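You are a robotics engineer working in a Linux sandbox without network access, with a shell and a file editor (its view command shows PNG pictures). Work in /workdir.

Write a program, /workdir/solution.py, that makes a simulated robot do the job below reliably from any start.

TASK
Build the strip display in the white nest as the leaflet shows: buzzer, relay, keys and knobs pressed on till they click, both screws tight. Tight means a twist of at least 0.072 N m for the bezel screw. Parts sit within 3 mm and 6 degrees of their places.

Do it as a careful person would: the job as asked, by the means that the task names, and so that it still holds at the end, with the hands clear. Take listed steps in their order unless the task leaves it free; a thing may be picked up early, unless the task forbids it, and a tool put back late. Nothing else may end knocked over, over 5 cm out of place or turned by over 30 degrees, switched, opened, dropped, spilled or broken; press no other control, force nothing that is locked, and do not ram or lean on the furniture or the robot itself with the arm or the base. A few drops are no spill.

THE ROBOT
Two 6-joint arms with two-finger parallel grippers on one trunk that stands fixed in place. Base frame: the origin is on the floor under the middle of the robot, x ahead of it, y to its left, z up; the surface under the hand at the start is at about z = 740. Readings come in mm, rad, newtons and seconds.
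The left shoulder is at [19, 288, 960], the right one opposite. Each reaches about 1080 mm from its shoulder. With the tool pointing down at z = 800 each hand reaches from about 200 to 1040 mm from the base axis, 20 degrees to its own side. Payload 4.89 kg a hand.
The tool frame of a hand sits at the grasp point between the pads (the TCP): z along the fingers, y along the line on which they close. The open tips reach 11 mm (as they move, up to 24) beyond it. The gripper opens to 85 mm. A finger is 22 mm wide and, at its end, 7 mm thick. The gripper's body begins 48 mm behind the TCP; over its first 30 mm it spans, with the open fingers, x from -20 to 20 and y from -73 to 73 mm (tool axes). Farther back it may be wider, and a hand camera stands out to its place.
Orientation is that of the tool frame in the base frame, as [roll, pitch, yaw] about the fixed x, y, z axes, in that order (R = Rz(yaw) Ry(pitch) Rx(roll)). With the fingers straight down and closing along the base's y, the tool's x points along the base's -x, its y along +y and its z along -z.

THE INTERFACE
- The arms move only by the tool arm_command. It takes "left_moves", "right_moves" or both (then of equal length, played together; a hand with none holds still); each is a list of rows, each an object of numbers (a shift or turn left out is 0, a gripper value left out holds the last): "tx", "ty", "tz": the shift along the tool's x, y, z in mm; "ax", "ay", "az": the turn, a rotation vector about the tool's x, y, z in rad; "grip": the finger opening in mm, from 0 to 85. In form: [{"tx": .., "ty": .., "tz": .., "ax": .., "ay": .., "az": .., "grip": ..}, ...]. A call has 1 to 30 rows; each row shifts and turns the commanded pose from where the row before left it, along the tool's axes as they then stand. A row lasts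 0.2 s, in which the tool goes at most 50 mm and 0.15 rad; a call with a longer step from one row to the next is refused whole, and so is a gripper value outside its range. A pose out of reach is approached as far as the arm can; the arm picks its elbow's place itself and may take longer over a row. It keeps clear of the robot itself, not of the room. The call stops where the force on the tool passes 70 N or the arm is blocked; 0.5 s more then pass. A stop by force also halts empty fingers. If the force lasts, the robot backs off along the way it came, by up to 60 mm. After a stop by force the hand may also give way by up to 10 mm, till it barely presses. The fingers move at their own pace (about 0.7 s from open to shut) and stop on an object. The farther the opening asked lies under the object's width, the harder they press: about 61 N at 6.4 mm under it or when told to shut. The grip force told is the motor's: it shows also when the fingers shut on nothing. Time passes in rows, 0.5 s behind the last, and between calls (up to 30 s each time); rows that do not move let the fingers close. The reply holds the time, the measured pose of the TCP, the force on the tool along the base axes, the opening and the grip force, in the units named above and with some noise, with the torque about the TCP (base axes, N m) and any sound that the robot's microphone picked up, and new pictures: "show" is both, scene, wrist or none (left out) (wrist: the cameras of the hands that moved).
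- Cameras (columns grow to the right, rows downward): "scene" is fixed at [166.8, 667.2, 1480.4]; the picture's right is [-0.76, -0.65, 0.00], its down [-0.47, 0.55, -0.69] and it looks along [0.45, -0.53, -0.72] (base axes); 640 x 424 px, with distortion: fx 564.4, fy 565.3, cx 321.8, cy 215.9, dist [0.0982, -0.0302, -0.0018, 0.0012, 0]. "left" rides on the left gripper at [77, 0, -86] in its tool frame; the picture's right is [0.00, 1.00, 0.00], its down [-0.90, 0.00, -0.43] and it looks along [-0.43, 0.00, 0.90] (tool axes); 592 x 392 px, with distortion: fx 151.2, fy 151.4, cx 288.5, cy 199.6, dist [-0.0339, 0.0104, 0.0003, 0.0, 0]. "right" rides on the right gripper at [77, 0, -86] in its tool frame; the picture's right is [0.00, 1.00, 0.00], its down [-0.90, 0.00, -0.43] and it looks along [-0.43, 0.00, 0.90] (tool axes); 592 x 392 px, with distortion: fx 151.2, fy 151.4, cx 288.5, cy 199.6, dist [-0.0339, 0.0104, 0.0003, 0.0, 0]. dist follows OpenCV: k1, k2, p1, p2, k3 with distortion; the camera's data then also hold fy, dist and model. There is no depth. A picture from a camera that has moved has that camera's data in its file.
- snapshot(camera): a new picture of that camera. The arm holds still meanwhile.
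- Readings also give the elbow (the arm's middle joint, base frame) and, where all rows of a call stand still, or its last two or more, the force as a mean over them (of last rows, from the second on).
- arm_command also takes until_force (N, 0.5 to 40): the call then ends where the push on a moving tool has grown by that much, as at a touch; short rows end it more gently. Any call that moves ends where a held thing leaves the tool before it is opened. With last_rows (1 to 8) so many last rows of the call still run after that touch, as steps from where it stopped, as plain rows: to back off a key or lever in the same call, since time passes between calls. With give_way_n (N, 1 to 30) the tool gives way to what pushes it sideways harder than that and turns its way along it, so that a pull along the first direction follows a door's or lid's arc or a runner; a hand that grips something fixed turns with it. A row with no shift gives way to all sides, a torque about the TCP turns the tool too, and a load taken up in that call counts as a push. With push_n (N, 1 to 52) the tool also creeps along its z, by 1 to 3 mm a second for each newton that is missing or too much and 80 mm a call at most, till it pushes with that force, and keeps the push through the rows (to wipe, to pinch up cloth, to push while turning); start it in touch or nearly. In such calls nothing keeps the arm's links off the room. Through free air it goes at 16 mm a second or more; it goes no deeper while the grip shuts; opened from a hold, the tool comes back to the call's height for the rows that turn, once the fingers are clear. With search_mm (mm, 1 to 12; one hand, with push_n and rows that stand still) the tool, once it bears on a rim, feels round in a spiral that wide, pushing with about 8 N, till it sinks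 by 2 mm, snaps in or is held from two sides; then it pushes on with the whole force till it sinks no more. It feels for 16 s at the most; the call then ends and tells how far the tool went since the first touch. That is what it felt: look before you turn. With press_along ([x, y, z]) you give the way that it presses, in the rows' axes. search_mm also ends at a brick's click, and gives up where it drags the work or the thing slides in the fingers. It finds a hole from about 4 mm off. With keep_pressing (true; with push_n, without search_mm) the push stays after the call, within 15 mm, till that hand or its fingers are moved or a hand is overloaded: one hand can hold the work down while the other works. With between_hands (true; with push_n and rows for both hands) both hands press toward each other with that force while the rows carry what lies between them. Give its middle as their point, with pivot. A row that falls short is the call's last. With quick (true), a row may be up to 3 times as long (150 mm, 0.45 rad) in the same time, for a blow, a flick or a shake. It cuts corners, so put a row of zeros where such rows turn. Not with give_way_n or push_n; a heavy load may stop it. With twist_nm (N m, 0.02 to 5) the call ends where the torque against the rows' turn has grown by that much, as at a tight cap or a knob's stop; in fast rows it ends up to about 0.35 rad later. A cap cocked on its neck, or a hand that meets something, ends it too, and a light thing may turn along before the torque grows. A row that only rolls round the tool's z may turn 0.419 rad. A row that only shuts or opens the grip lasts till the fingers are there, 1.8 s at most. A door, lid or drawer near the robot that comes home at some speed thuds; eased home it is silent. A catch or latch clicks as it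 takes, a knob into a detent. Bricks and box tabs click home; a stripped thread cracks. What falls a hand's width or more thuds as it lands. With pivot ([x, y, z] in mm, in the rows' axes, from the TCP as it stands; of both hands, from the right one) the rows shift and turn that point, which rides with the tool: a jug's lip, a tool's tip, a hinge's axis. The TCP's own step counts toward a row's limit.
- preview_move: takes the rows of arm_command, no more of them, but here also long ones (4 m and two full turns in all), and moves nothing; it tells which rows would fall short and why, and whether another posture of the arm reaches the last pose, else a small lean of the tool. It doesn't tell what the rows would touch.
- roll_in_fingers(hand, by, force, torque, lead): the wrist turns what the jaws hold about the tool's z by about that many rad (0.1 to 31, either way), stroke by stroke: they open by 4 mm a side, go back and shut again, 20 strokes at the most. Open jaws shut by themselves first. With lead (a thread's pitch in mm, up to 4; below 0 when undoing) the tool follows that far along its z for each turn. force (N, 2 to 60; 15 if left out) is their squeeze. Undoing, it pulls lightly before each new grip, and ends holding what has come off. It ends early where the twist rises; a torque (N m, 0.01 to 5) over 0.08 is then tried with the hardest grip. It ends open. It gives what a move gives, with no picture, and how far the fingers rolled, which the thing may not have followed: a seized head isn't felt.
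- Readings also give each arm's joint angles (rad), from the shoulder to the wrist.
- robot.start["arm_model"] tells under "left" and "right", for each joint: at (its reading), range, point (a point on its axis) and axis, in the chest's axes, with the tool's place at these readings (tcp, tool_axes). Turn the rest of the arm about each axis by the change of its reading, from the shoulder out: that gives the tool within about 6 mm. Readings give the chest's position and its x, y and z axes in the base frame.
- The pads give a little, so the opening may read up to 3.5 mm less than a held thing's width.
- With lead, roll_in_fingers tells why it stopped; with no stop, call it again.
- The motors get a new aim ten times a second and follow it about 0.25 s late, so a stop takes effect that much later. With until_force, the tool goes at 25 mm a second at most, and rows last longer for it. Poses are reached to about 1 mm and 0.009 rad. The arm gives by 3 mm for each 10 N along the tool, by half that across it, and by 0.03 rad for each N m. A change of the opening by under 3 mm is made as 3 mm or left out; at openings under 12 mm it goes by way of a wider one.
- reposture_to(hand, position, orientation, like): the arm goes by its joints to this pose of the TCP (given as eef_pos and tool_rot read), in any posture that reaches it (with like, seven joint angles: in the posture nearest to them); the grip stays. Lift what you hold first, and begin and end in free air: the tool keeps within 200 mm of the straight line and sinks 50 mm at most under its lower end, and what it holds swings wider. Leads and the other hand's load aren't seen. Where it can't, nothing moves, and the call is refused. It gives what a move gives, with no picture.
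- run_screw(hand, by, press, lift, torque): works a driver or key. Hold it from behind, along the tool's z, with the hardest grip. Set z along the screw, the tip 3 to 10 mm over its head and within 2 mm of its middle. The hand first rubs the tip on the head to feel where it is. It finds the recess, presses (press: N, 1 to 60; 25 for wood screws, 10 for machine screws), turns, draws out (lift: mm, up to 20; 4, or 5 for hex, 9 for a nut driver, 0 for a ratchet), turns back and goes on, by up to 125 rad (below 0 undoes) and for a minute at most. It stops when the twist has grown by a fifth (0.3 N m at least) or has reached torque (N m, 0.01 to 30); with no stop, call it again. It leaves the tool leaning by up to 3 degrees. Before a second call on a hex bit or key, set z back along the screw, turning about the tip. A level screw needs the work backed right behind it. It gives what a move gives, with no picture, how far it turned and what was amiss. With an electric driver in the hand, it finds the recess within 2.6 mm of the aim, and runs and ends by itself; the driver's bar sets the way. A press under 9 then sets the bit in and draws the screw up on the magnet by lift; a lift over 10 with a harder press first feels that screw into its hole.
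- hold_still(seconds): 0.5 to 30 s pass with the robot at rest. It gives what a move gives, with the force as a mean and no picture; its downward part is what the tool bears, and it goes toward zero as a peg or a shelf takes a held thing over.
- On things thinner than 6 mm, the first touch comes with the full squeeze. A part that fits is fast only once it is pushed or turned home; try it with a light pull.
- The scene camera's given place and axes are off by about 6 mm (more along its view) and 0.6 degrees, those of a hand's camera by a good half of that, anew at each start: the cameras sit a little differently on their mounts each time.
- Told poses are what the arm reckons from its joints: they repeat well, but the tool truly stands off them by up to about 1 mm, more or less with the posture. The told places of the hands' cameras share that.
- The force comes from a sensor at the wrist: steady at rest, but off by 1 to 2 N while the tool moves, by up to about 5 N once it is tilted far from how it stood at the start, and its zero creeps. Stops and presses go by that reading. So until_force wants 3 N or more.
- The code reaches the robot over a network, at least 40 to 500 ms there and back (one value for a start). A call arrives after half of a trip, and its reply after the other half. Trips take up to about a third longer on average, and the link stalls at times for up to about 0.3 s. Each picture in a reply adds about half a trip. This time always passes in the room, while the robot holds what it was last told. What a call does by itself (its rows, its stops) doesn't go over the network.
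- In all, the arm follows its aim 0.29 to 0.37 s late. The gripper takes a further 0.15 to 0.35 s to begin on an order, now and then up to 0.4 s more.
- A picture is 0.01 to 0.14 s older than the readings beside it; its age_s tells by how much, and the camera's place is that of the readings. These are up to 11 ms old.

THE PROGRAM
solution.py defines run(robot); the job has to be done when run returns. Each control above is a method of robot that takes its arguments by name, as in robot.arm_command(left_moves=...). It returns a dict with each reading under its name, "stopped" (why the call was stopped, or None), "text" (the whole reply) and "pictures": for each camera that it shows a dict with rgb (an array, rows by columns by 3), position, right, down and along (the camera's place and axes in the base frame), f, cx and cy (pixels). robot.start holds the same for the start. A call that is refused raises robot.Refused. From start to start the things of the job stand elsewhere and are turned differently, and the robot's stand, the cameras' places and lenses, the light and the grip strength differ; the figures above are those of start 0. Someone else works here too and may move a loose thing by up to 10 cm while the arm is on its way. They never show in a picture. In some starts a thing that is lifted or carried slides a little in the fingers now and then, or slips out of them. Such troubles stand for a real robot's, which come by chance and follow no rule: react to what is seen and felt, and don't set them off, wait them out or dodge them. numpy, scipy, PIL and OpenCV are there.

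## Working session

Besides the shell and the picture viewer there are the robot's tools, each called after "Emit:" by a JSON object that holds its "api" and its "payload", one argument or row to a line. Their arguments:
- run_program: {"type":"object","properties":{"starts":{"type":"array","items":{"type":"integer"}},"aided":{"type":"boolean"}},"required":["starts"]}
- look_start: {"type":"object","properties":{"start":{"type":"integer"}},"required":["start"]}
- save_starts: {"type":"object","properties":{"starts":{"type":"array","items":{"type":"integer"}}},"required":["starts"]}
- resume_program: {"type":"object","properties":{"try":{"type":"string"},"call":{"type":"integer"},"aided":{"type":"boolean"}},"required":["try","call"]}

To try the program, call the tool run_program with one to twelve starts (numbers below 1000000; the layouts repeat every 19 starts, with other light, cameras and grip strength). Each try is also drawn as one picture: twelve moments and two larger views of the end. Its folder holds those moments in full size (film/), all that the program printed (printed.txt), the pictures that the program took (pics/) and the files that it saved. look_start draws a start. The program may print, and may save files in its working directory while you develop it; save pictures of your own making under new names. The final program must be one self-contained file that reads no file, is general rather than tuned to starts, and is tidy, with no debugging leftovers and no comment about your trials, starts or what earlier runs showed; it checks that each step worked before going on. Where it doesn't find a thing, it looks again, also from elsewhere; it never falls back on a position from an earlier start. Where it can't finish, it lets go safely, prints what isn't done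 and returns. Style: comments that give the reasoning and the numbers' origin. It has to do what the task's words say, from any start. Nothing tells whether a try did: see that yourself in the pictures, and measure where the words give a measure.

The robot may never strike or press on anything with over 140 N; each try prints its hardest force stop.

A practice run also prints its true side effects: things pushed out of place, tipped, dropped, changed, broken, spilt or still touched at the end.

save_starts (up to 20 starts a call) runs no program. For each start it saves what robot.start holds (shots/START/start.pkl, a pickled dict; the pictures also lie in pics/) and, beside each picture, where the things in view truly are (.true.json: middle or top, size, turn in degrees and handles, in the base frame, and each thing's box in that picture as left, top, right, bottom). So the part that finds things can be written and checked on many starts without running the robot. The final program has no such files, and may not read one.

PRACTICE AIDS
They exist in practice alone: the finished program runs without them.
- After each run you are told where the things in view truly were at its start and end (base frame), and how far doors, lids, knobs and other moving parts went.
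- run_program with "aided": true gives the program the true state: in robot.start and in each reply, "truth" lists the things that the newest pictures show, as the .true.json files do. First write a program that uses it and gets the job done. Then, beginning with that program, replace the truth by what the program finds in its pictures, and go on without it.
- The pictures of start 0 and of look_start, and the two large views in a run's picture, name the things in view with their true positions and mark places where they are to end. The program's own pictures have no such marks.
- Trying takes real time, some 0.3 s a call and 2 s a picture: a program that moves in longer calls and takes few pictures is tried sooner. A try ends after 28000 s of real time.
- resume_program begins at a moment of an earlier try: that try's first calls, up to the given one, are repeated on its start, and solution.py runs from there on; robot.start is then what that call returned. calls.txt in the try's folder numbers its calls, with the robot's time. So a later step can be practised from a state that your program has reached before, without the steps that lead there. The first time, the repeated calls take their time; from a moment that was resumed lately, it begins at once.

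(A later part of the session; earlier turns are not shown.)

```bash
cd /workdir && cat dev/s4*.py dev/s5*.py
```

```text
# ----------------------------------------------------------------------------------------------
# An arm: its joints, its moves, its camera
# ----------------------------------------------------------------------------------------------

# Fingers straight down, closing along y, the camera on the side of -x.
DOWN = pitched(PI)

# The hand camera in the tool's axes as the robot's description gives it; calibration refines it.
TOLD_MOUNT = np.array([[0, -0.9024, -0.431, 76.8], [1, 0, 0, 0], [0, -0.431, 0.9024, -86.3], [0, 0, 0, 1]])
LINK_RADIUS = 66.0      # the arm's links are 58 mm thick at most; the rest is margin


@cache
def hand_balls(gap, fine):
    """The hand as points and balls (x, y, z, radius) in the tool's axes: fingers, body, camera, flange.

    fine: the points on the fingers lie so close that no pin fits between them."""
    points = np.vstack([box_points(box[:3], box[3:], 3.6 if fine and box[5] > 0 else 7 if box[5] > -20 else 14)
                        for box in hand_shape(gap).boxes])
    balls = [(0, 0, -100, 60), (0, 0, -140, 60), (0, 0, -180, 60), (82, 0, -97, 32), (45, 0, -115, 25)]
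    return np.vstack([np.c_[points, np.zeros(len(points))], balls])


def row_between(a, b):
    step = inv(a) @ b
    return dict(zip(("tx", "ty", "tz", "ax", "ay", "az"), map(float, np.r_[step[:3, 3], rotvec(step)])))


def poses_between(a, b, step=45.0, turn=0.14, extra_roll=0.0):
    """Poses on the straight way from a to b. The tool leans over by the shortest way and rolls about its
    own z; extra_roll (a full turn) sends the roll round the other way."""
    z = (inv(a) @ b)[:3, 2]
    lean = unit(np.cross((0, 0, 1), z)) * math.acos(np.clip(z[2], -1, 1))
    roll = rotvec(inv(a @ frame(turn=lean)) @ b)[2] + extra_roll
    shift = b[:3, 3] - a[:3, 3]
    n = max(1, math.ceil(max(size(shift) / step, math.hypot(size(lean), roll) / turn)))
    return [shifted(a @ frame(turn=lean * k / n) @ at(yaw=roll * k / n), shift * k / n) for k in range(1, n + 1)]


class Arm:
    """All poses here are in a frame that both arms share: the told ones less this arm's offset."""

    def __init__(self, robot, side):
        self.robot, self.side = robot, side
        self.mount, self.offset = TOLD_MOUNT.copy(), np.zeros(3)
        self.load = self.hold = None        # the thing in the fingers, and its pose in the tool's axes
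        self.span = 0.0                     # the opening as the fingers shut on it
        self.lost = None                    # a part that has gone astray, about where it went
        self.sign = 1 if side == "left" else -1
        self.home = at(330, 700 * self.sign, 1100) @ DOWN       # well out of the other arm's way
        self.sounds = ""                    # all that was heard since this was last emptied
        self.mishaps = 0                    # moves that ended short, in the present step
        model = robot.start["arm_model"][side]
        points, pitch, along = np.array(model["point"]), unit(model["axis"][1]), unit(model["tool_axes"][2])
        self.shoulder = points[0] + robot.start["chest position"]
        self.upper, self.fore = size(np.cross(points[3] - points[1], pitch)), size(points[4] - points[3])
        self.wrist = (points[4] - points[5]) @ pitch, size(np.cross(points[5] - model["tcp"], along))
        self.hand_length = (model["tcp"] - points[5]) @ along
        self.aside = (points[5] - points[0]) @ pitch
        self.take(robot.start)
        self.aim = self.pose        # the commanded pose, from which the next row starts

    def posture(self, poses):
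        """For an array of tool poses, with the elbow up: by how many mm each is within easy reach, points along
        the links, and the last joint's angle."""
        along = poses[:, :3, 2]
        centre = poses[:, :3, 3] - self.hand_length * along
        x, y = (centre - self.shoulder)[:, :2].T
        swing = np.arctan2(y, x) - np.arcsin(np.clip(self.aside / np.hypot(x, y), -1, 1))
        out, pitch = np.c_[np.cos(swing), np.sin(swing), 0 * x], np.c_[-np.sin(swing), np.cos(swing), 0 * x]
        tilt = np.cross(along, pitch)
        second = centre - self.wrist[1] * unit(tilt)
        first = second + self.wrist[0] * pitch
        far, high = ((first - self.shoulder) * out).sum(1), first[:, 2] - self.shoulder[2]
        cosine = (far ** 2 + high ** 2 - self.upper ** 2 - self.fore ** 2) / (2 * self.upper * self.fore)
        bend = np.arccos(np.clip(cosine, -1, 1))
        rise = np.arctan2(high, far) - np.arctan2(self.upper * np.sin(bend), self.fore + self.upper * np.cos(bend))
        fore = out * np.cos(rise)[:, None] + np.outer(np.sin(rise), (0, 0, 1))
        links = [centre, second, (first + second) / 2] + [first - k * self.fore * fore for k in np.linspace(0, 1, 8)]
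        roll = np.arctan2((np.cross(tilt, poses[:, :3, 0]) * along).sum(1), -(tilt * poses[:, :3, 0]).sum(1))
        # Clear of the stretched and the folded elbow, the straight wrist and the last joint's stops (3.05), at
        # 200 mm to the rad. The other arm's shoulder and its home are in the way, too.
        spare = 200 * np.min([bend - 0.25, 2.7 - bend, size(tilt) - 0.35, 2.9 - abs(roll)], 0)
        spare = np.min([spare, far - 100, size((centre - self.shoulder * (1, -1, 1))[:, :2]) - 320,
                        self.sign * centre[:, 1] + 420], 0)
        return spare, np.stack(links, 1), roll

    @property
    def pose(self):
        return shifted(self.told, -self.offset)

    def take(self, reply):
        """Keeps what a reply reads for this arm."""
        self.reply, self.gap = reply, reply[self.side + "_finger_gap"]
        self.force, self.moment = (np.array(reply[self.side + name]) for name in ("_wrist_force", "_moment"))
        self.told = frame(reply[self.side + "_eef_pos"],
                          Rotation.from_euler("xyz", reply[self.side + "_tool_rot"]).as_rotvec())
        self.squeeze = reply[self.side + "_gripper_force"]
        self.sounds += str(reply.get("heard") or "")
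        picture = reply["pictures"].get(self.side)
        if picture is not None:
            # The picture tells its axes with a digit more than the tool's angles have.
            axes = np.array([picture["right"], picture["down"], picture["along"]], float).T
            self.told[:3, :3] = Rotation.from_matrix(axes @ TOLD_MOUNT[:3, :3].T).as_matrix()
            self.view = View(picture, self, self.told, self.gap)
        if self.load:
            self.load.pose = self.pose @ self.hold

    @property
    def clicked(self):
        return "snap" in self.sounds or "click" in self.sounds

    def follow(self, poses, grip=None, grip_row=0, look=False, **options):
        """Sends the tool through these poses, a row each. Gives whether a touch ended that early."""
        poses = list(poses) + ([poses[-1]] if look else [])     # a picture is up to 0.14 s old: rest a row
        while poses:
            now, poses = poses[:30], poses[30:]
            rows = [row_between(a, b) for a, b in zip([self.aim] + now, now)]
            if grip is not None and 0 <= grip_row < len(rows):
                rows[grip_row]["grip"] = float(np.clip(grip, 0, 85))
            grip_row -= len(rows)
            show = {"show": "wrist"} if look and not poses else {}
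            start = self.pose[:3, 3]
            far = size(now[-1][:3, 3] - start) > 15
            self.take(self.robot.arm_command(**{self.side + "_moves": rows}, **options, **show))
            self.aim, stop = now[-1].copy(), self.reply["stopped"]
            miss, turn = self.pose[:3, 3] - self.aim[:3, 3], rotvec(self.pose @ inv(self.aim))
            if stop or "push_n" in options or (not options and (size(miss) > 12 or size(turn) > 0.05)):
                self.resume()
                if stop and "left the tool" in stop and self.load:
                    # The arm goes on for some 80 mm before it stops.
                    self.lost, self.load, back = self.load, None, start - self.pose[:3, 3]
                    self.lost.pose = shifted(self.lost.pose, unit(back) * min(size(back), 80))
                    raise Trouble(f"the {self.lost.kind} has left the fingers")
                if not options:
                    self.mishaps += 1
                    raise Trouble(stop or "the arm fell short of its aim")
                return bool(stop)
            if far and not options:
                # The arm stands within a step of its aim, on either side: lean the book-keeping toward it.
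                self.aim[:3, 3] += (0.25 if size(miss) < 2 else 1) * miss
                self.aim[:3, :3] = (frame(turn=0.25 * turn) @ self.aim)[:3, :3]
        return False

    def resume(self):
        """After the robot has chosen its own end pose, the next row starts from there."""
        if size(rotvec(self.pose @ inv(self.aim))) > 0.012:
            self.aim = self.pose
        self.aim[:3, 3] = self.pose[:3, 3]

    def move(self, goal, step=45.0, **options):
        return self.follow(poses_between(self.aim, goal, step), **options)

    def rise(self, height, step=45.0, **options):
        return self.move(raised(self.aim, height), step, **options)

    def feel_down(self, depth, force=6.0):
        """Goes down at 6 mm a second, by that much or till it touches. Gives whether it did."""
        before = self.force[2]
        # The sensor's noise sets a stop off below 5 N. A touch in the last rows comes too late to stop them.
        return self.rise(-depth, 1.2, until_force=force) or self.force[2] - before > 3

    def rest(self, rows=1, **options):
        return self.follow([self.aim] * rows, **options)

    def twist(self):
        """The torque about the plumb line, as a mean: a single reading scatters by 0.01 N m."""
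        readings = []
        for _ in range(4):
            self.rest()
            readings.append(self.moment[2])
        return np.mean(readings)

    def push(self, force, rows=5, **options):
        """Pushes down with that force, and lets up again.

        Under a load the arm gives outward, by a fifth of what it gives upward; a push that leans toward the
        shoulder by as much comes out straight."""
        way = unit((self.shoulder - self.aim[:3, 3]) * (1, 1, 0)) * (0 if options else 0.18) - (0, 0, 1)
        self.rest(rows, push_n=force, press_along=[float(v) for v in way @ self.aim[:3, :3]], **options)
        log("   push", round(force), self.clicked, self.force, round(self.pose[2, 3], 1), (self.reply["stopped"] or "")[30:90])
        if not self.reply["stopped"]:
            # A stop by force sets the aim on this line, level with the tool. Any other line would drag the work.
            self.move(shifted(self.aim, -6 * way), 1.5, until_force=5)

    def withdraw(self):
        """Rises from what it has pushed. The push may have left the aim up to 25 mm below the tool."""
        self.rise(30, 5, until_force=30)
        self.resume()


# ----------------------------------------------------------------------------------------------
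# The room: what stands where, and ways through it
# ----------------------------------------------------------------------------------------------

ROOMY = 30.0        # a clearance counts up to this
COLOURLESS = ("buzzer", "white key", "screw", "knob")       # in the leaflet's order


class Room:
    def __init__(self, arms):
        self.arms, self.outline = arms, None
        self.large, self.small, self.built = [], [], []     # built: the nest and what is in it
        self.doubts = []        # (kind, place) wherever such a thing fitted badly or couldn't be taken
        self.sought = None      # a kind that isn't where it was thought to be

    @property
    def things(self):
        return self.large + self.small + self.built + [arm.load for arm in self.arms if arm.load]

    def get(self, kind):
        return next((thing for thing in self.built + self.large if thing.kind == kind), None)

    def forget(self, thing):
        for group in (self.large, self.small, self.built):
            if thing in group:
                group.remove(thing)

    def doubt(self, thing):
        return sum(kind == thing.kind and size(place - thing.middle) < 25 for kind, place in self.doubts)

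    def nearest(self, kind, point):
        """The nearest of the surest things of that kind, or None. A small one that is doubted twice doesn't count."""
        things = [thing for thing in self.large + [thing for thing in self.small if self.doubt(thing) < 2] if thing.kind == kind]
        return min(things, key=lambda thing: (self.doubt(thing), thing.hemmed, size(thing.middle - point)), default=None)

    def add(self, thing):
        """Notes a thing as resting on the table."""
        (self.small if thing.radius < 20 else self.large).append(thing)
        if thing.kind == "block" and not any(other.kind == "driver" for other in self.things):
            self.large.append(Thing("driver", thing.pose @ at(-DRIVER_X, 0, DRIVER_TIP)))

    def find_large(self, kind, views, **area):
        """Notes a large thing anew from these pictures; gives it, or None where they don't show it."""
        for old in [thing for thing in self.large if thing.kind == kind or (kind, thing.kind) == ("block", "driver")]:
            self.forget(old)
        thing = find_large(kind, views, self.things, self.outline, **area)
        if thing:
            self.add(thing)
        return thing

    def see(self, view):
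        """Brings the small things that the picture shows up to date. Gives its patches."""
        solid = [thing for thing in self.things if thing not in self.small]
        spots = [spot for spot in find_spots(view, solid, self.outline)
                 if view.slant(np.r_[spot.place, TABLE]) < 1.1 and size(spot.place) < 900]
        for thing in list(self.small):
            rim = np.r_[thing.middle[:2], TABLE] + [(9, 0, 0), (-9, 0, 0), (0, 9, 0), (0, -9, 0)]
            # A screw's shank is under two pixels wide from farther than 300 mm.
            plain = (size(thing.middle - view.eye) < (300 if thing.kind == "screw" else 600) and view.slant(rim).max() < 1
                     and view.shows(rim, [other for other in self.things if other is not thing]).all())
            if plain and not any(size(spot.place - thing.middle[:2]) < 14 for spot in spots):
                self.small.remove(thing)
        fresh = []
        for spot in sorted(spots, key=lambda spot: -spot.length * spot.width):
            # Only size tells these apart. One that is partly hidden, or is built in by now, may be the one sought.
            vague = {spot.kind, self.sought} <= set(COLOURLESS) and (
                spot.cut > 0.1 or COLOURLESS.index(spot.kind) < COLOURLESS.index(self.sought))
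            kind = self.sought if vague else spot.kind
            if kind is None or any(size(spot.place - other.middle[:2]) < other.radius + 2 for other in fresh):
                continue
            distance = size(np.r_[spot.place, TABLE] - view.eye) * (3 if spot.cut > 0.1 else 1)
            old = [other for other in self.small if size(spot.place - other.middle[:2]) < 14 and other not in fresh]
            if any(distance > 1.4 * other.seen_from and not (vague and other.kind != kind) for other in old):
                fresh += old        # a better picture has placed it
                continue
            poses = postures(kind, spot.place, spot.yaw)
            standing = kind in SWITCHES and spot.length < 18
            fresh.append(Thing(kind, poses[-1 if standing else 0], distance, spot.cut > 0.1))
            self.small = [other for other in self.small if other not in old] + fresh[-1:]
        log("   see", [(s.kind, *s.place.round().tolist(), round(s.length), round(s.width)) for s in spots if s.kind or s.strange])
        return spots

    def clearance(self, arm, poses, gap, skip=(), travel=False, spare=0.0):
        """For each tool pose, how far hand and arm stay from everything; -1 where the pose is out of reach.

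        In travel the load counts too, and the finger tips have to keep off the table like all the rest."""
        poses, balls = np.array(poses), hand_balls(round(gap), not travel)
        reach, links, _ = arm.posture(poses)
        easy = reach > spare
        least = np.where(easy, ROOMY, -1.0)
        poses, links = poses[easy], links[easy]
        if travel and arm.load:
            points = apply(arm.hold, box_points(*arm.load.shape.bounds, 10))
            balls = np.vstack([balls, np.c_[points, np.zeros(len(points))]])
        centres = np.concatenate([balls[:, :3] @ poses[:, :3, :3].transpose(0, 2, 1) + poses[:, None, :3, 3], links], 1)
        radii = np.r_[balls[:, 3], np.full(links.shape[1], LINK_RADIUS)]
        tips = np.r_[balls[:, 2] > -5, np.zeros(links.shape[1], bool)] & (not travel)
        room = np.where(tips, ROOMY, centres[..., 2] - radii - TABLE - (8 if travel else 0))
        # A wall rises behind the table, and the robot's own plate ends at x = 197, z = 800.
        room = np.minimum(room, self.outline[:, 2][self.outline[:, 0].argmax()] - centres[..., 0] - radii)
        room = np.minimum(room, np.maximum(centres[..., 0] - 200, centres[..., 2] - 805) - radii)
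        for thing in self.large + self.small + self.built:
            if thing in skip:
                continue
            corners = thing.corners
            rows = np.flatnonzero(box_distance(poses[:, :3, 3], corners.min(0), corners.max(0))
                                  < (900 if corners[:, 2].max() > TABLE + 60 else 330))
            i, j = np.nonzero(centres[rows, :, 2] - radii < corners[:, 2].max() + ROOMY)
            i = rows[i]
            close = box_distance(centres[i, j], corners.min(0), corners.max(0)) - radii[j] < ROOMY
            i, j = i[close], j[close]
            room[i, j] = np.minimum(room[i, j], thing.distance(centres[i, j]) - radii[j])
        least[easy] = np.minimum(room.min(1, initial=ROOMY), ROOMY)
        return least

    def direct_route(self, arm, start, goal, gap, skip):
        """The tool poses of a way, in three legs: up, across as low as is clear, down. Or None."""
        gaps = {round(gap), round(arm.gap)}
        spare = min(arm.posture(start[None])[0][0], 0) - 6      # last corrections may have led past the easy reach
        for floor in (45, 60, 75, 90, 110, 135, 170, 210, 250, 290, 330):
            first, last = (raised(pose, max(0, TABLE + floor - pose[2, 3])) for pose in (start, goal))
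            for extra in (0, 2 * PI, -2 * PI):
                across = np.array([first] + poses_between(first, last, 15, 0.047, extra))
                if (abs(np.diff(arm.posture(across)[2])).max() > 1      # the last joint would pass its stop
                        or any(self.clearance(arm, across, g, skip, True, spare).min() < 12 for g in gaps)):
                    continue
                # The arm follows a third of a second late: a row of rest at a corner keeps it from cutting that.
                up = poses_between(start, first, 30) + [first] if first[2, 3] > start[2, 3] + 1 else []
                down = [last] + poses_between(last, goal, 30) if last[2, 3] > goal[2, 3] else []
                if not down or self.clearance(arm, down, gap, skip, bool(arm.load), spare).min() > 0:
                    return up, poses_between(first, last, extra_roll=extra), down
        return None

    def route(self, arm, goal, gap, skip=()):
        """A way from the arm's aim. Round the robot's trunk or a tall thing, it leads over the middle of its side."""
        legs = self.direct_route(arm, arm.aim, goal, gap, skip)
        if legs:
            return legs
        via = at(560, 210 * arm.sign, 1045) @ DOWN
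        second = self.direct_route(arm, via, goal, gap, skip)
        first = second and self.direct_route(arm, arm.aim, via, arm.gap, skip)
        return first and (sum(first, []) + [via] + second[0], *second[1:])

    def free_spots(self, near, reach):
        """Places on the table with that much room round them, those nearest to a point first."""
        points = grid((600, 0), (400, 480), 20, TABLE + 1).reshape(-1, 3)
        room = inward(self.outline, points)
        for thing in self.large + self.small + self.built:
            # The hand is wider than its fingers, so tall things take more room.
            room = np.minimum(room, thing.distance(points) - (60 if thing.middle[2] > TABLE + 40 else 0))
        points, room = points[room > reach], room[room > reach]
        return points[np.argsort(size(points[:, :2] - near[:2]) - 3 * np.minimum(room, reach + 30))][:, :2]
```

```bash
cd /workdir && cat dev/s6*.py | head -290
```

```text
# ----------------------------------------------------------------------------------------------
# Grips
# ----------------------------------------------------------------------------------------------

# A part that stands on its foot: its width between the pads, how high the finger tips stay above its foot, and
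# where along its x it may be gripped. The board is gripped by its metal can.
STANDING = {
    "housing": (50.5, 5, (0, -30, 30)), "board": (16, 3.5, (3,)), "screen": (43, 2, (0, -25, 25)),
    "bezel": (58, 10, (0, -50, 50)), "driver": (42, 173, (0,)), "buzzer": (14, 2, (0, -5, 5)),
    "relay": (13, 2, (0, -4, 4)), "spacer": (12, 4, (0, -5, 5, -7, 7)), "knob": (22.6, 3, (0, -5, 5)),
    "screw": (9, 14, (0, -5, 5)), **{key: (11, 13, (0, -4, 4)) for key in SWITCHES},
}

# A lying part is set upright by a quarter turn of the hand, from this lean one way to the rest of it the other
# way, where the camera still clears the table.
TILT = math.radians(55)
LEANS = (-0.35, 0.35, -0.55, 0.55, 0.8)     # close to its shoulder, an arm reaches the table only with a leaning hand


@dataclass
class Grip:
    hold: np.ndarray        # the tool's pose in the part's axes
    width: float
    gap: float              # the opening before and after
    cost: float = 0.0


def pinch(width, low, lean=0.0, shift=0.0):
    """The tool's pose over a spot, closing along y and leaning toward x, with the middle of its tips shifted along
    x and their lowest corner that high. The pads are 21.4 mm wide."""
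    return at(shift, 0, low + 10.7 * abs(math.sin(lean))) @ pitched(lean) @ DOWN @ at(z=-tip_length(width) - 0.2)


def turns_of(kind):
    """The turns about its z that leave a standing part the same."""
    steps = {"housing": 1, "board": 1, "bezel": 1, "screen": 2, "relay": 2, "driver": 2}.get(kind, 24)
    return [at(yaw=2 * PI * k / steps) for k in range(steps)]


def footprint(kind, rest):
    """The lowest and the highest corner of the box round a part in that pose."""
    corners = apply(rest, box_points(*SHAPES[kind].bounds, 1000))
    return corners.min(0), corners.max(0)


def plain_grips(thing, awkward=False):
    """Grips from above on a thing as it rests, the better ones first.

    The awkward ones lean, or take a small part endwise or askew; they serve only to move it to a better place."""
    rest = np.eye(4) if thing.upright else LYING[thing.kind]
    start, end = footprint(thing.kind, rest)
    length, width, height = end - start
    width, low, shifts = STANDING[thing.kind] if thing.upright else (width, 1.2, (0, -6, 6))
    ways = [(at(shift), 0, width, 0, 0.7 * (shift != shifts[0])) for shift in shifts]
    if awkward:
        ways += [(at(shifts[0]), lean, width, 0, 4 * abs(lean)) for lean in LEANS]
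    if awkward and thing.radius > 20:
        ways += [(at(share * length), 0, end[1] - start[1], 0, 2) for share in (-0.3, -0.2, 0.2, 0.3)]
    if awkward and thing.radius < 20 and length != width:
        endwise = at((start + end)[0] / 2, yaw=PI / 2)
        ways += [(endwise, lean, length, 0, 2 + 4 * abs(lean)) for lean in (0, *LEANS)]
        ways += [(endwise @ at(shift), 0, length, 0, 2.5) for shift in (-7, 7)]
        # The pads' edges take its last 7 mm, and turn it straight. A screw's shank is only 4 mm thick, and a pad
        # may ride up on it: that is the last resort.
        for x, side in ((start[0], -1), (end[0], 1)):
            span, cost = (4, 14) if (thing.kind, side) == ("screw", -1) else (width, 4)
            ways += [(at(x - 3.5 * side, yaw=skew) @ at(7.2 * side), 0, span, 8 * abs(skew), cost + 4 * abs(skew))
                     for skew in (0, -0.25, 0.25, -0.5, 0.5)]
    cramped = thing.perched and thing.radius < 20
    if cramped:     # the pads' very edges, higher tips and a narrower opening keep off what is round it
        ways += [(at(side * (length / 2 + 2)), 0, width, 0, 3) for side in (-1, 1)]
        ways += [(raised(place, lift), *rest_of_way, cost + lift) for place, *rest_of_way, cost in ways
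                 for lift in ((3, 6) if thing.upright else (2.5,)) if low + lift + 4 <= height]
    yaws = (0,) if thing.upright and len(turns_of(thing.kind)) > 1 else (0, PI)
    # Leaning tips reach deepest at one corner, so that corner is brought to 3 mm from the part's middle.
    grips = [Grip(inv(rest) @ place @ at(yaw=yaw) @ pinch(span, low, lean, np.sign(lean) * (3 - 10.7 * math.cos(lean))),
                  span, span + more + spare, cost + 20 / spare - 2)
             for place, lean, span, more, cost in ways for yaw in yaws for spare in (10, 5, 3)[:2 + cramped]]
    return sorted(grips, key=lambda grip: grip.cost)


def tilted_grip(kind, standing=False):
    """The grip that turns a lying part upright, or a standing one onto its side. A screw is held by its head.

    On a short part the pads' corners stand out, so that it drops the last 2 or 3 mm."""
    start, end = footprint(kind, LYING[kind])
    width = (end - start)[1]
    hold = inv(LYING[kind]) @ pinch(width, 1, TILT, -7.1 if kind == "screw" else -1.1)
    if standing:
        corner = apply(hold, (10.7, 0, tip_length(width)))[2]
        hold = hold @ at(max(0, 1 - corner) / hold[2, 0])
    return Grip(hold, width, width + 11)


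@dataclass
class Plan:
    arm: Arm
    grip: Grip
    start: np.ndarray       # the part's pose, turned so that the grip applies
    goal: np.ndarray
    cost: float


# ----------------------------------------------------------------------------------------------
# Looking, picking up and setting down
# ----------------------------------------------------------------------------------------------

class Hands:
    """The two arms at work in the room. One works at a time, while the other waits at its home."""

    def __init__(self, robot):
        self.robot = robot
        self.arms = [Arm(robot, "left"), Arm(robot, "right")]
        self.room = Room(self.arms)
        self.troubles, self.chance = 0, np.random.default_rng(0)
        self.failures = []      # the places where grips have failed in the present step

    def jitter(self, shape=()):
        """Added to costs: the more troubles a step has had, the more it is tried in other ways."""
        return min(self.troubles, 8) * self.chance.random(shape)

    def failed_at(self, thing):
        return sum(size(place - thing.middle) < 15 for place in self.failures)

    def by_preference(self):
        return sorted(self.arms, key=lambda arm: (arm.mishaps, arm is not self.arm))

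    def go(self, arm, goal, gap=None, look=False, skip=()):
        """Takes the tool to the goal by a clear way, and the fingers to that opening on the way."""
        legs = self.room.route(arm, goal, arm.gap if gap is None else gap, skip)
        if legs is None:
            arm.mishaps += 1
            raise NoWay("no clear way is found")
        if arm is not self.arm:
            self.go(self.arm, self.arm.home)
            self.arm = arm
        up, across, down = legs
        if gap is None or abs(gap - arm.gap) < 2:
            gap = None
        else:
            across += across[-1:] * (6 - len(across))       # the fingers take up to 1.4 s
        return arm.follow(up + across + down, gap, len(up), look)

    def viewpoints(self, arm, point, height, yaws, back, leans):
        """Clear tool poses from which the camera sees a point, the lower and the nearer ones first."""
        gap, now = arm.gap if arm.load else 85, arm.posture(arm.aim[None])[2]
        turns = heading(-arm.aim[:3, 0]) + np.arange(0, 2 * PI, PI / 6) if yaws is None else yaws
        covers = [thing for thing in self.room.large if thing.distance(point[None])[0] > 0]
        for lift, lean, far in product((0, 25, 55, 100, 160, 230), leans, back):
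            eyes = [at(*point[:2], TABLE + height + lift, yaw) @ at(-far * (1 + lift / height)) for yaw in turns]
            tools = np.array([eye @ pitched(lean) @ DOWN @ at(*-arm.mount[:3, 3]) for eye in eyes])
            room = self.room.clearance(arm, tools, gap, travel=True)
            for k in np.argsort(abs(arm.posture(tools)[2] - now) + self.jitter(len(tools))):
                if room[k] > 10 and in_sight(point[None], eyes[k][:3, 3], covers)[0]:
                    yield tools[k], gap

    def look_at(self, point, height=140.0, arms=None, yaws=None, back=(17, 70), leans=(0, -0.45)):
        """A picture of a point, from a camera that stands at least that high over the table, and so far back."""
        for arm in arms or self.by_preference():
            for tool, gap in islice(self.viewpoints(arm, point, height, yaws, back, leans), 3):
                with suppress(NoWay):
                    self.go(arm, tool, gap, look=True)
                    return arm.view
        raise NoWay("a place can't be looked at")

    def notice(self, view):
        """Takes in what a picture shows, and gives its patches. A large one means that a large thing has moved."""
        spots = self.room.see(view)
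        places = [spot.place for spot in spots if spot.strange]
        for thing in [thing for thing in self.room.large if thing.kind in LARGE]:
            if any(thing.distance(np.r_[place, TABLE][None])[0] < 110 for place in places):
                if place_again(thing, view, self.room.things)[1] < 0.45:
                    self.search(thing.kind, thing.middle)
        return spots

    def search(self, kind, last):
        """Looks over the table, from where a thing of that kind was last outward, until one shows."""
        places = grid((560, 0), (200, 460), 200, TABLE).reshape(-1, 3) + (0, 60, 0)
        places = [np.r_[last[:2], TABLE]] + sorted((place for place in places if inward(self.room.outline, place) > -20),
                                                   key=lambda place: size(place - last))
        for height in (380,) if kind in LARGE else (240, 180):
            views = []
            for place in places:
                try:
                    views.append(self.look_at(place, height, back=(50, 120)))
                except NoWay:
                    continue
                if kind in LARGE:
                    thing = self.room.find_large(kind, views, middle=place, half=240)
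                else:
                    self.notice(views[-1])
                    thing = self.room.nearest(kind, last)
                if thing:
                    return thing
        return None

    def find_again(self, last):
        """Looks for a large part that isn't where it was: from three sides round that place, then all over."""
        views = []
        for shift in ((50, 0, 0), (-50, 70, 0), (-50, -70, 0)):
            with suppress(NoWay):
                views.append(self.look_at(np.r_[last.middle[:2], TABLE + 20] + shift, 250))
        self.room.large = [thing for thing in self.room.large if thing.kind != last.kind]
        thing = find_fallen(last, views, self.room.things, self.chance)
        if thing:
            self.room.add(thing)
        elif not self.search(last.kind, last.middle):
            raise Trouble(f"the {last.kind} isn't found")

    def find(self, kind, near, arms=None):
        """A thing of that kind on the table, placed by a picture from close above it."""
        searches = 0
        for _ in range(12):
            thing = self.room.nearest(kind, near)
            if thing is None and searches < 2:
                self.room.sought = kind
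                thing, searches = self.search(kind, near), searches + 1
                self.room.doubts = []       # next to what that has found, the doubted ones get a new chance
                thing = thing or self.room.nearest(kind, near)
            if thing is None:
                break
            near = thing.middle
            try:
                view = self.look_at(near, max(140, 2 * (near[2] - TABLE) + 125), arms)
            except NoWay:
                self.room.doubts += [(kind, near)] * 2
                continue
            thing = self.place_large(thing, view) if kind in LARGE else self.pick_out(kind, near, view)
            if thing:
                return thing
        raise Missing(f"no {kind} is found on the table")

    def place_large(self, thing, view):
        pose, quality = place_again(thing, view, self.room.things)
        log("  find", thing.kind, (pose - thing.pose)[:2, 3], round(quality, 2))
        if quality < (0.6 if thing.perched else 0.8):
            self.arm.lost = thing
            raise Trouble(f"the {thing.kind} isn't where it was")
        thing.pose = pose
        self.notice(view)
        return thing

    def pick_out(self, kind, near, view):
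        """The small part of that kind which a close picture shows near that place, or None.

        One that fits poorly is taken only at the second look, after the others have had their turn."""
        spots = self.notice(view)
        thing = min((thing for thing in self.room.small if thing.kind == kind and size(thing.middle - near) < 45),
                    key=lambda thing: (thing.hemmed, size(thing.middle - near)), default=None)
        if thing is None:
            return None
        if self.troubles < 5 and not any(size(spot.place - thing.middle[:2]) < 14 for spot in spots):
            self.room.doubts += [(kind, thing.middle)] * 2      # from afar, a strip of shadow passes for a part
            return None
        quality = self.place_small(thing, view)
        if quality > 0.62:
            return thing
        if not quality or not self.room.doubt(thing):
            self.room.doubts.append((kind, thing.middle))
            return None
        if kind == "screw" and not self.failed_at(thing) and inward(self.room.outline, thing.middle) > 20:
            self.failures.append(thing.middle)
            self.drag(thing)        # a fallen one may stand on its head
            raise Trouble("a screw didn't lie flat and free")
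        return thing

    def place_small(self, thing, view):
        """Finds how a small part rests, and gives how well that fits. What fits in no way is noted as a mere lump."""
        best, best_quality = None, 0.0
        covers = [other for other in self.room.things if other is not thing]
        poses = postures(thing.kind, thing.middle, heading(thing.pose[:3, 0 if thing.upright else 2]))
        # From afar, a part is a few pixels wide and any posture fits: then the likeliest one counts.
        # From near, a lying relay or buzzer still fits a standing one fairly.
        enough = 0.55 if size(thing.middle - view.eye) > 220 else 0.95 if thing.kind in ("relay", "buzzer") else 0.8
        # A patch that was partly hidden is off by some mm.
        for pose in (shifted(pose, (x, y, 0)) for pose in poses for x, y in ((0, 0), (4, 0), (-4, 0), (0, 4), (0, -4))):
            pose, quality = place_again(Thing(thing.kind, pose), view, covers)
            if quality > best_quality + 0.05:
                best, best_quality = pose, quality
            if best_quality > enough:
                break
        log("  find", thing.kind, None if best is None else (best[:3, 3], best[:3, 2]), round(best_quality, 2))
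        if best_quality > 0.4:
            thing.pose = best
            return best_quality
        self.room.forget(thing)
        self.room.add(Thing("lump", at(*thing.middle[:2], TABLE), 2 * thing.seen_from))
        return 0
```

```bash
cd /workdir && cat dev/s6*.py | tail -n +291
```

```text
    def costs(self, arm, grip, poses, thing):
        """What speaks against that grip on a part at each of these poses: the less room, the more."""
        tools = np.array(poses) @ grip.hold
        above = np.array([raised(tool, 45) for tool in tools])
        shut = max(0, grip.width - 5 * (thing.perched and thing.radius < 20))       # a miss shall not grip the work
        room = np.min([self.room.clearance(arm, tool, gap, [thing])
                       for tool, gap in ((tools, grip.gap), (tools, shut), (above, grip.gap))], 0)
        return np.where(room > 0.8, 10 / np.clip(room, 0.8, 10), np.inf), arm.posture(tools)[2]

    def choose(self, thing, grips, goals, then=None, arms=None):
        """The best way to take a thing to one of the goals, where the grip `then` has to suit it too. Or None."""
        starts = [thing.pose @ turn for turn in (turns_of(thing.kind) if thing.upright else [np.eye(4)])]
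        best = None
        for arm in arms or self.by_preference():
            now = arm.posture(arm.aim[None])[2]
            later = self.costs(arm, then, goals, thing)[0] - 1 if then else np.zeros(len(goals))
            for grip in grips:
                fixed = grip.cost + 1.5 * (arm is not self.arm) + 3 * arm.mishaps + self.jitter()
                if best and fixed + 2 >= best.cost - 0.5:
                    continue
                first, first_roll = self.costs(arm, grip, starts, thing)
                if np.isinf(first).all():
                    continue
                last, last_roll = self.costs(arm, grip, goals, thing)
                # Earlier goals are liked a little better, and so are short turns of the wrist.
                cost = (fixed + (first + 0.12 * abs(first_roll - now))[:, None] + last + later
                        + np.linspace(0, 0.2, len(goals)) + 0.12 * abs(first_roll[:, None] - last_roll))
                cost += self.jitter(cost.shape) / 2
                i, j = np.unravel_index(cost.argmin(), cost.shape)
                if cost[i, j] < (best.cost if best else np.inf):
                    best = Plan(arm, grip, starts[i], goals[j], cost[i, j])
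        log("  plan", thing.kind, best and (best.arm.side, round(best.grip.cost, 1), round(best.cost, 1)))
        return best

    def take(self, thing, plan, anyhow=False):
        """Picks a thing up as planned, after a second look from just above it: it may have been moved.

        anyhow: it will do if the fingers hold it in another way."""
        arm, grip = plan.arm, plan.grip
        thing.pose = plan.start
        self.failures.append(thing.middle)      # this stays if a trouble comes between
        for _ in range(3):
            tool = thing.pose @ grip.hold
            self.go(arm, raised(tool, 60 if thing.kind == "driver" else 20), grip.gap, look=True, skip=[thing])
            pose, quality = place_again(thing, arm.view, self.room.things)
            if thing.perched and thing.radius < 20:
                pose, quality = thing.pose, 1       # on the work, its edges are lost among the others
            if thing.kind == "screw" and size((pose - thing.pose)[:3, 3]) < 5:
                pose = thing.pose                   # the view from above is the truer
            if thing.upright and len(turns_of(thing.kind)) > 4:
                pose[:3, :3] = thing.pose[:3, :3]   # a round part tells no turn
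            moved = size((pose @ grip.hold - tool)[:3, 3] if thing.radius > 20 else (pose - thing.pose)[:3, 3])
            log("  take", thing.kind, (pose - thing.pose)[:2, 3], round(quality, 2))
            if moved > 8 or quality < 0.3:
                raise Trouble(f"the {thing.kind} isn't where it was")
            thing.pose, tool = pose, pose @ grip.hold
            if moved < 3:
                break
        else:
            raise Trouble(f"the {thing.kind} doesn't lie still")
        arm.move(raised(tool, 18), 8)
        tilted = tool[2, 2] > -0.7
        touched = arm.move(raised(tool, 3 * tilted), 2.5, until_force=6)
        if tilted and not touched:
            # A leaning hand's height is known to a millimetre only, and that would become the part's error
            # sideways: the table itself is the measure.
            touched = arm.feel_down(6.5, 5)
            log("  table", arm.pose[2, 3] - tool[2, 3] + 1, touched, arm.force)
            if abs(arm.pose[2, 3] - tool[2, 3] + 1) < 2:
                thing.pose, touched = raised(thing.pose, arm.pose[2, 3] - tool[2, 3] + 1), False
                arm.move(thing.pose @ grip.hold)
        if touched and arm.pose[2, 3] > tool[2, 3] + (3 if thing.perched else 1.5):
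            raise Trouble(f"the fingers met something beside the {thing.kind}")
        # 6.4 mm under the width gives the full grip; the housing's thin walls get two thirds of it.
        arm.rest(grip=grip.width - (5.5 if thing.kind == "housing" else 7))
        log("  gap", arm.gap, grip.width, arm.force)
        thinnest = 4 if thing.kind == "screw" else np.ptp(thing.shape.bounds, axis=0).min()
        if not (abs(arm.gap - grip.width) < (1.8 if thing.radius < 20 else 3.5)
                or anyhow and thing.radius < 20 and arm.squeeze > 15 and thinnest - 1.5 < arm.gap < grip.gap - 1):
            arm.rest(grip=grip.gap)
            raise Trouble(f"the fingers didn't shut on the {thing.kind}")
        hold = inv(arm.pose) @ thing.pose
        hold[1, 3] -= apply(hold, grip.hold[:3, 3])[1]      # the pads draw the part to their middle
        self.failures.pop()
        self.room.forget(thing)
        arm.load, arm.hold, arm.span, thing.pose = thing, hold, arm.gap, arm.pose @ hold
        arm.rise(80 if thing.kind == "driver" else 16, 8)

    def release(self, arm, gap):
        """Opens the fingers. Gives what they held."""
        thing, arm.load = arm.load, None
        arm.rest(grip=gap)
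        return thing

    def set_down(self, arm, goal, gap):
        """Sets the load down on the table at that pose."""
        self.go(arm, raised(goal @ inv(arm.hold), 14))
        arm.feel_down(18)
        log("  down", arm.load.kind, arm.load.pose[:3, 3] - goal[:3, 3], arm.force)
        if arm.load.pose[2, 3] > goal[2, 3] + 8:        # up to that, the load has merely slid down in the fingers
            self.room.add(Thing("lump", at(*goal[:2, 3], TABLE), np.inf))
            raise Trouble("something lies in the way")
        thing = self.release(arm, gap)
        thing.pose, thing.seen_from = goal, np.inf
        self.room.add(thing)
        return thing

    def table_goals(self, thing, upright):
        """Poses at free places on the table for a thing, standing or lying."""
        near = (thing.middle + self.room.get("nest").middle) / 2
        spots = self.room.free_spots(near, 25 + 0.3 * thing.radius)
        spots = np.vstack([spots[:4], spots[4:100:12]])
        goals = [at(*spot, TABLE, yaw) @ (np.eye(4) if upright else LYING[thing.kind])
                 for spot in spots for yaw in np.arange(0, 2 * PI, PI / 4)]
        foot = box_points(*thing.shape.bounds, 12)
        others = [other for other in self.room.things if other is not thing]
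        return [goal for goal in goals if thing.radius < 20 or (
            inward(self.room.outline, apply(goal, foot)).min() > 5
            and all(other.distance(apply(goal, foot)).min() > 10 for other in others))]

    def touches(self, thing):
        """Tool poses in which the shut finger tips bear on a thing's top: plumb ones first, then leaning ones."""
        middle = thing.middle + 36 * (thing.kind == "bezel") * thing.pose[:3, 0]       # beside the bezel's window
        points = np.vstack([grid(middle, 12, 2, middle[2] + z).reshape(-1, 3) for z in np.arange(-20, 20, 0.5)])
        points = points[thing.distance(points) < 0.3]
        tops = points[points[:, 2] > points[:, 2].max() - 0.7]
        face, tools = box_points((-9, -5, tip_length(0)), (9, 5, tip_length(0)), 4.5), []
        for k in range(240):
            way, roll = self.chance.uniform(0, 2 * PI, 2)
            tool = at(yaw=way) @ pitched(0.15 * (k // 48)) @ at(yaw=roll) @ DOWN
            lowest = min(apply(tool, face), key=lambda point: point[2] + self.chance.random() / 10)
            tools.append(shifted(tool, 0.75 * self.chance.choice(tops) + 0.25 * tops.mean(0) - lowest))
        return np.array(tools)

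    def drag(self, thing):
        """Draws a thing away from what hems it in, with the shut finger tips on its top."""
        others = [other for other in self.room.things if other is not thing]
        rim, tools = apply(thing.pose, box_points(*thing.shape.bounds, 6)), self.touches(thing)

        def freedom(shift):     # loose small parts give way, so they count less
            points = np.vstack([rim + share * shift for share in (0.3, 0.6, 1)])
            rooms = [other.distance(points) + 8 * (other in self.room.small) for other in others]
            return np.minimum(np.min(rooms + [inward(self.room.outline, points)], 0), 20).mean() + self.jitter() / 3

        shifts = [length * turn[:3, 0] for turn in turns_of("knob") for length in (30, 12)]
        for shift, arm in product(sorted(shifts, key=freedom, reverse=True)[:16], self.by_preference()):
            clear = tools
            for step in (0 * shift, (0, 0, 45), shift / 3, shift / 1.5, shift):
                clear = clear[self.room.clearance(arm, [shifted(tool, step) for tool in clear], 0, [thing]) > 1.5] if len(clear) else clear
            if len(clear):
                self.go(arm, raised(clear[0], 8), gap=0, skip=[thing])
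                if arm.feel_down(13 if thing.perched else 18):     # it may rest lower than it seemed
                    arm.rise(-2)        # the arm's give makes that a push of 4 N
                    arm.move(shifted(arm.aim, shift), 3, until_force=12)
                log("  drag", thing.kind, thing.middle, shift, arm.pose[:3, 3] - clear[0][:3, 3], clear[0][2, 2], arm.force)
                arm.withdraw()
                self.room.doubts = [doubt for doubt in self.room.doubts if size(doubt[1] - thing.middle) > 40]
                arm.lost, thing.pose = thing, shifted(thing.pose, (arm.pose - clear[0])[:3, 3] * (1, 1, 0))
                return

    def move_aside(self, thing):
        """Takes a thing that can't be gripped as it should to a place where it can."""
        goals = self.table_goals(thing, thing.upright)
        then = plain_grips(thing)[0] if thing.upright else tilted_grip(thing.kind)
        plan = goals and self.failed_at(thing) % 4 < 3 and self.choose(thing, plain_grips(thing, True), goals, then)
        if not plan:
            self.failures.append(thing.middle)
            self.drag(thing)
            raise Trouble(f"the {thing.kind} couldn't be gripped where it was")
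        self.take(thing, plan, anyhow=True)
        return self.set_down(plan.arm, plan.goal, plan.grip.gap)

    def foot_dimple(self, thing):
        """How plainly a bore shows in a lying part's foot. None where that can't be looked at."""
        try:
            view = self.look_at(apply(thing.pose, (0, 0, -3)), 72, yaws=[heading(thing.pose[:3, 2])], back=(58,), leans=(-0.5, 0))
        except NoWay:
            return None
        thing.pose = place_again(thing, view, self.room.things)[0]
        covers = [other for other in self.room.things if other is not thing]
        plain = view.shows(apply(thing.pose, grid((0, 0), 3, 6, 0).reshape(-1, 3)), covers, 0).all()
        log("  bore", round(dimple(view, thing.pose, BORED[thing.kind]), 2), view.eye[2] - TABLE, plain)
        return dimple(view, thing.pose, BORED[thing.kind]) if plain and size(thing.middle - view.eye) < 190 else None

    def stand_up(self, thing):
        """Sets a lying part on its foot, or first moves it to where that can be done. Gives the part."""
        if thing.kind in BORED:
            flip = inv(LYING[thing.kind]) @ at(yaw=PI) @ LYING[thing.kind]
            dimples = []
            for _ in range(2):
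                thing.pose = thing.pose @ flip
                dimples.append(self.foot_dimple(thing))
                if (dimples[-1] or 0) > 0.3:        # closed ends stay under half of that
                    break
            else:
                other, this = (0.15 if found is None else found for found in dimples)
                if None in dimples and abs(other - this) < 0.1:
                    return self.move_aside(thing)
                if other > this:
                    thing.pose = thing.pose @ flip
        plan = self.choose(thing, [tilted_grip(thing.kind)], self.table_goals(thing, True))
        if plan is None or inward(self.room.outline, thing.middle) < 20:
            return self.move_aside(thing)
        self.take(thing, plan)
        return self.set_down(plan.arm, plan.goal, plan.grip.gap)

    def upside_down(self, thing):
        """Whether the last picture shows a bore in a standing part's top."""
        if thing.kind not in BORED:
            return False
        found = dimple(self.arm.view, thing.pose @ at(z=thing.shape.bounds[1][2]), BORED[thing.kind])
        log("  top", thing.kind, round(found, 2))
        return found > 0.25

    def lay_down(self, thing):
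        """Lays a standing part on its side. Gives the part."""
        plan = self.choose(thing, [tilted_grip(thing.kind, True)], self.table_goals(thing, False))
        if plan is None:
            return self.move_aside(thing)
        self.take(thing, plan)
        return self.set_down(plan.arm, plan.goal, plan.grip.gap)

    def fetch(self, kind, goals):
        """Picks up a part of that kind so that it can go to one of the goals. Gives the plan."""
        near, arms = goals[0][:3, 3], None
        for _ in range(10):
            thing = self.find(kind, near, arms)
            self.room.doubts.append((kind, thing.middle))       # this stays if a trouble comes between
            arms = None
            if thing.radius > 20 and (thing.perched or self.failed_at(thing) > 1):
                thing = self.move_aside(thing)
                self.find_again(thing)      # only flat on the table are its two ends told apart for sure
            elif thing.radius < 20 and self.failed_at(thing):
                thing = self.move_aside(thing)
            elif not thing.upright and kind != "screw":
                thing = self.stand_up(thing)
            elif self.upside_down(thing):
                thing = self.lay_down(thing)
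            else:
                plan = self.choose(thing, plain_grips(thing) if thing.upright else [tilted_grip(kind)], goals)
                if plan is None or (kind == "screw" and inward(self.room.outline, thing.middle) < 20):
                    thing = self.move_aside(thing)
                elif plan.arm is not self.arm:
                    arms = [plan.arm, self.arm]       # each arm places a thing best by its own camera
                else:
                    self.take(thing, plan)
                    self.room.doubts.pop()
                    return plan
            self.room.doubts.pop()
            near = thing.middle
        raise Trouble(f"the {kind} didn't come to lie as it should")
```

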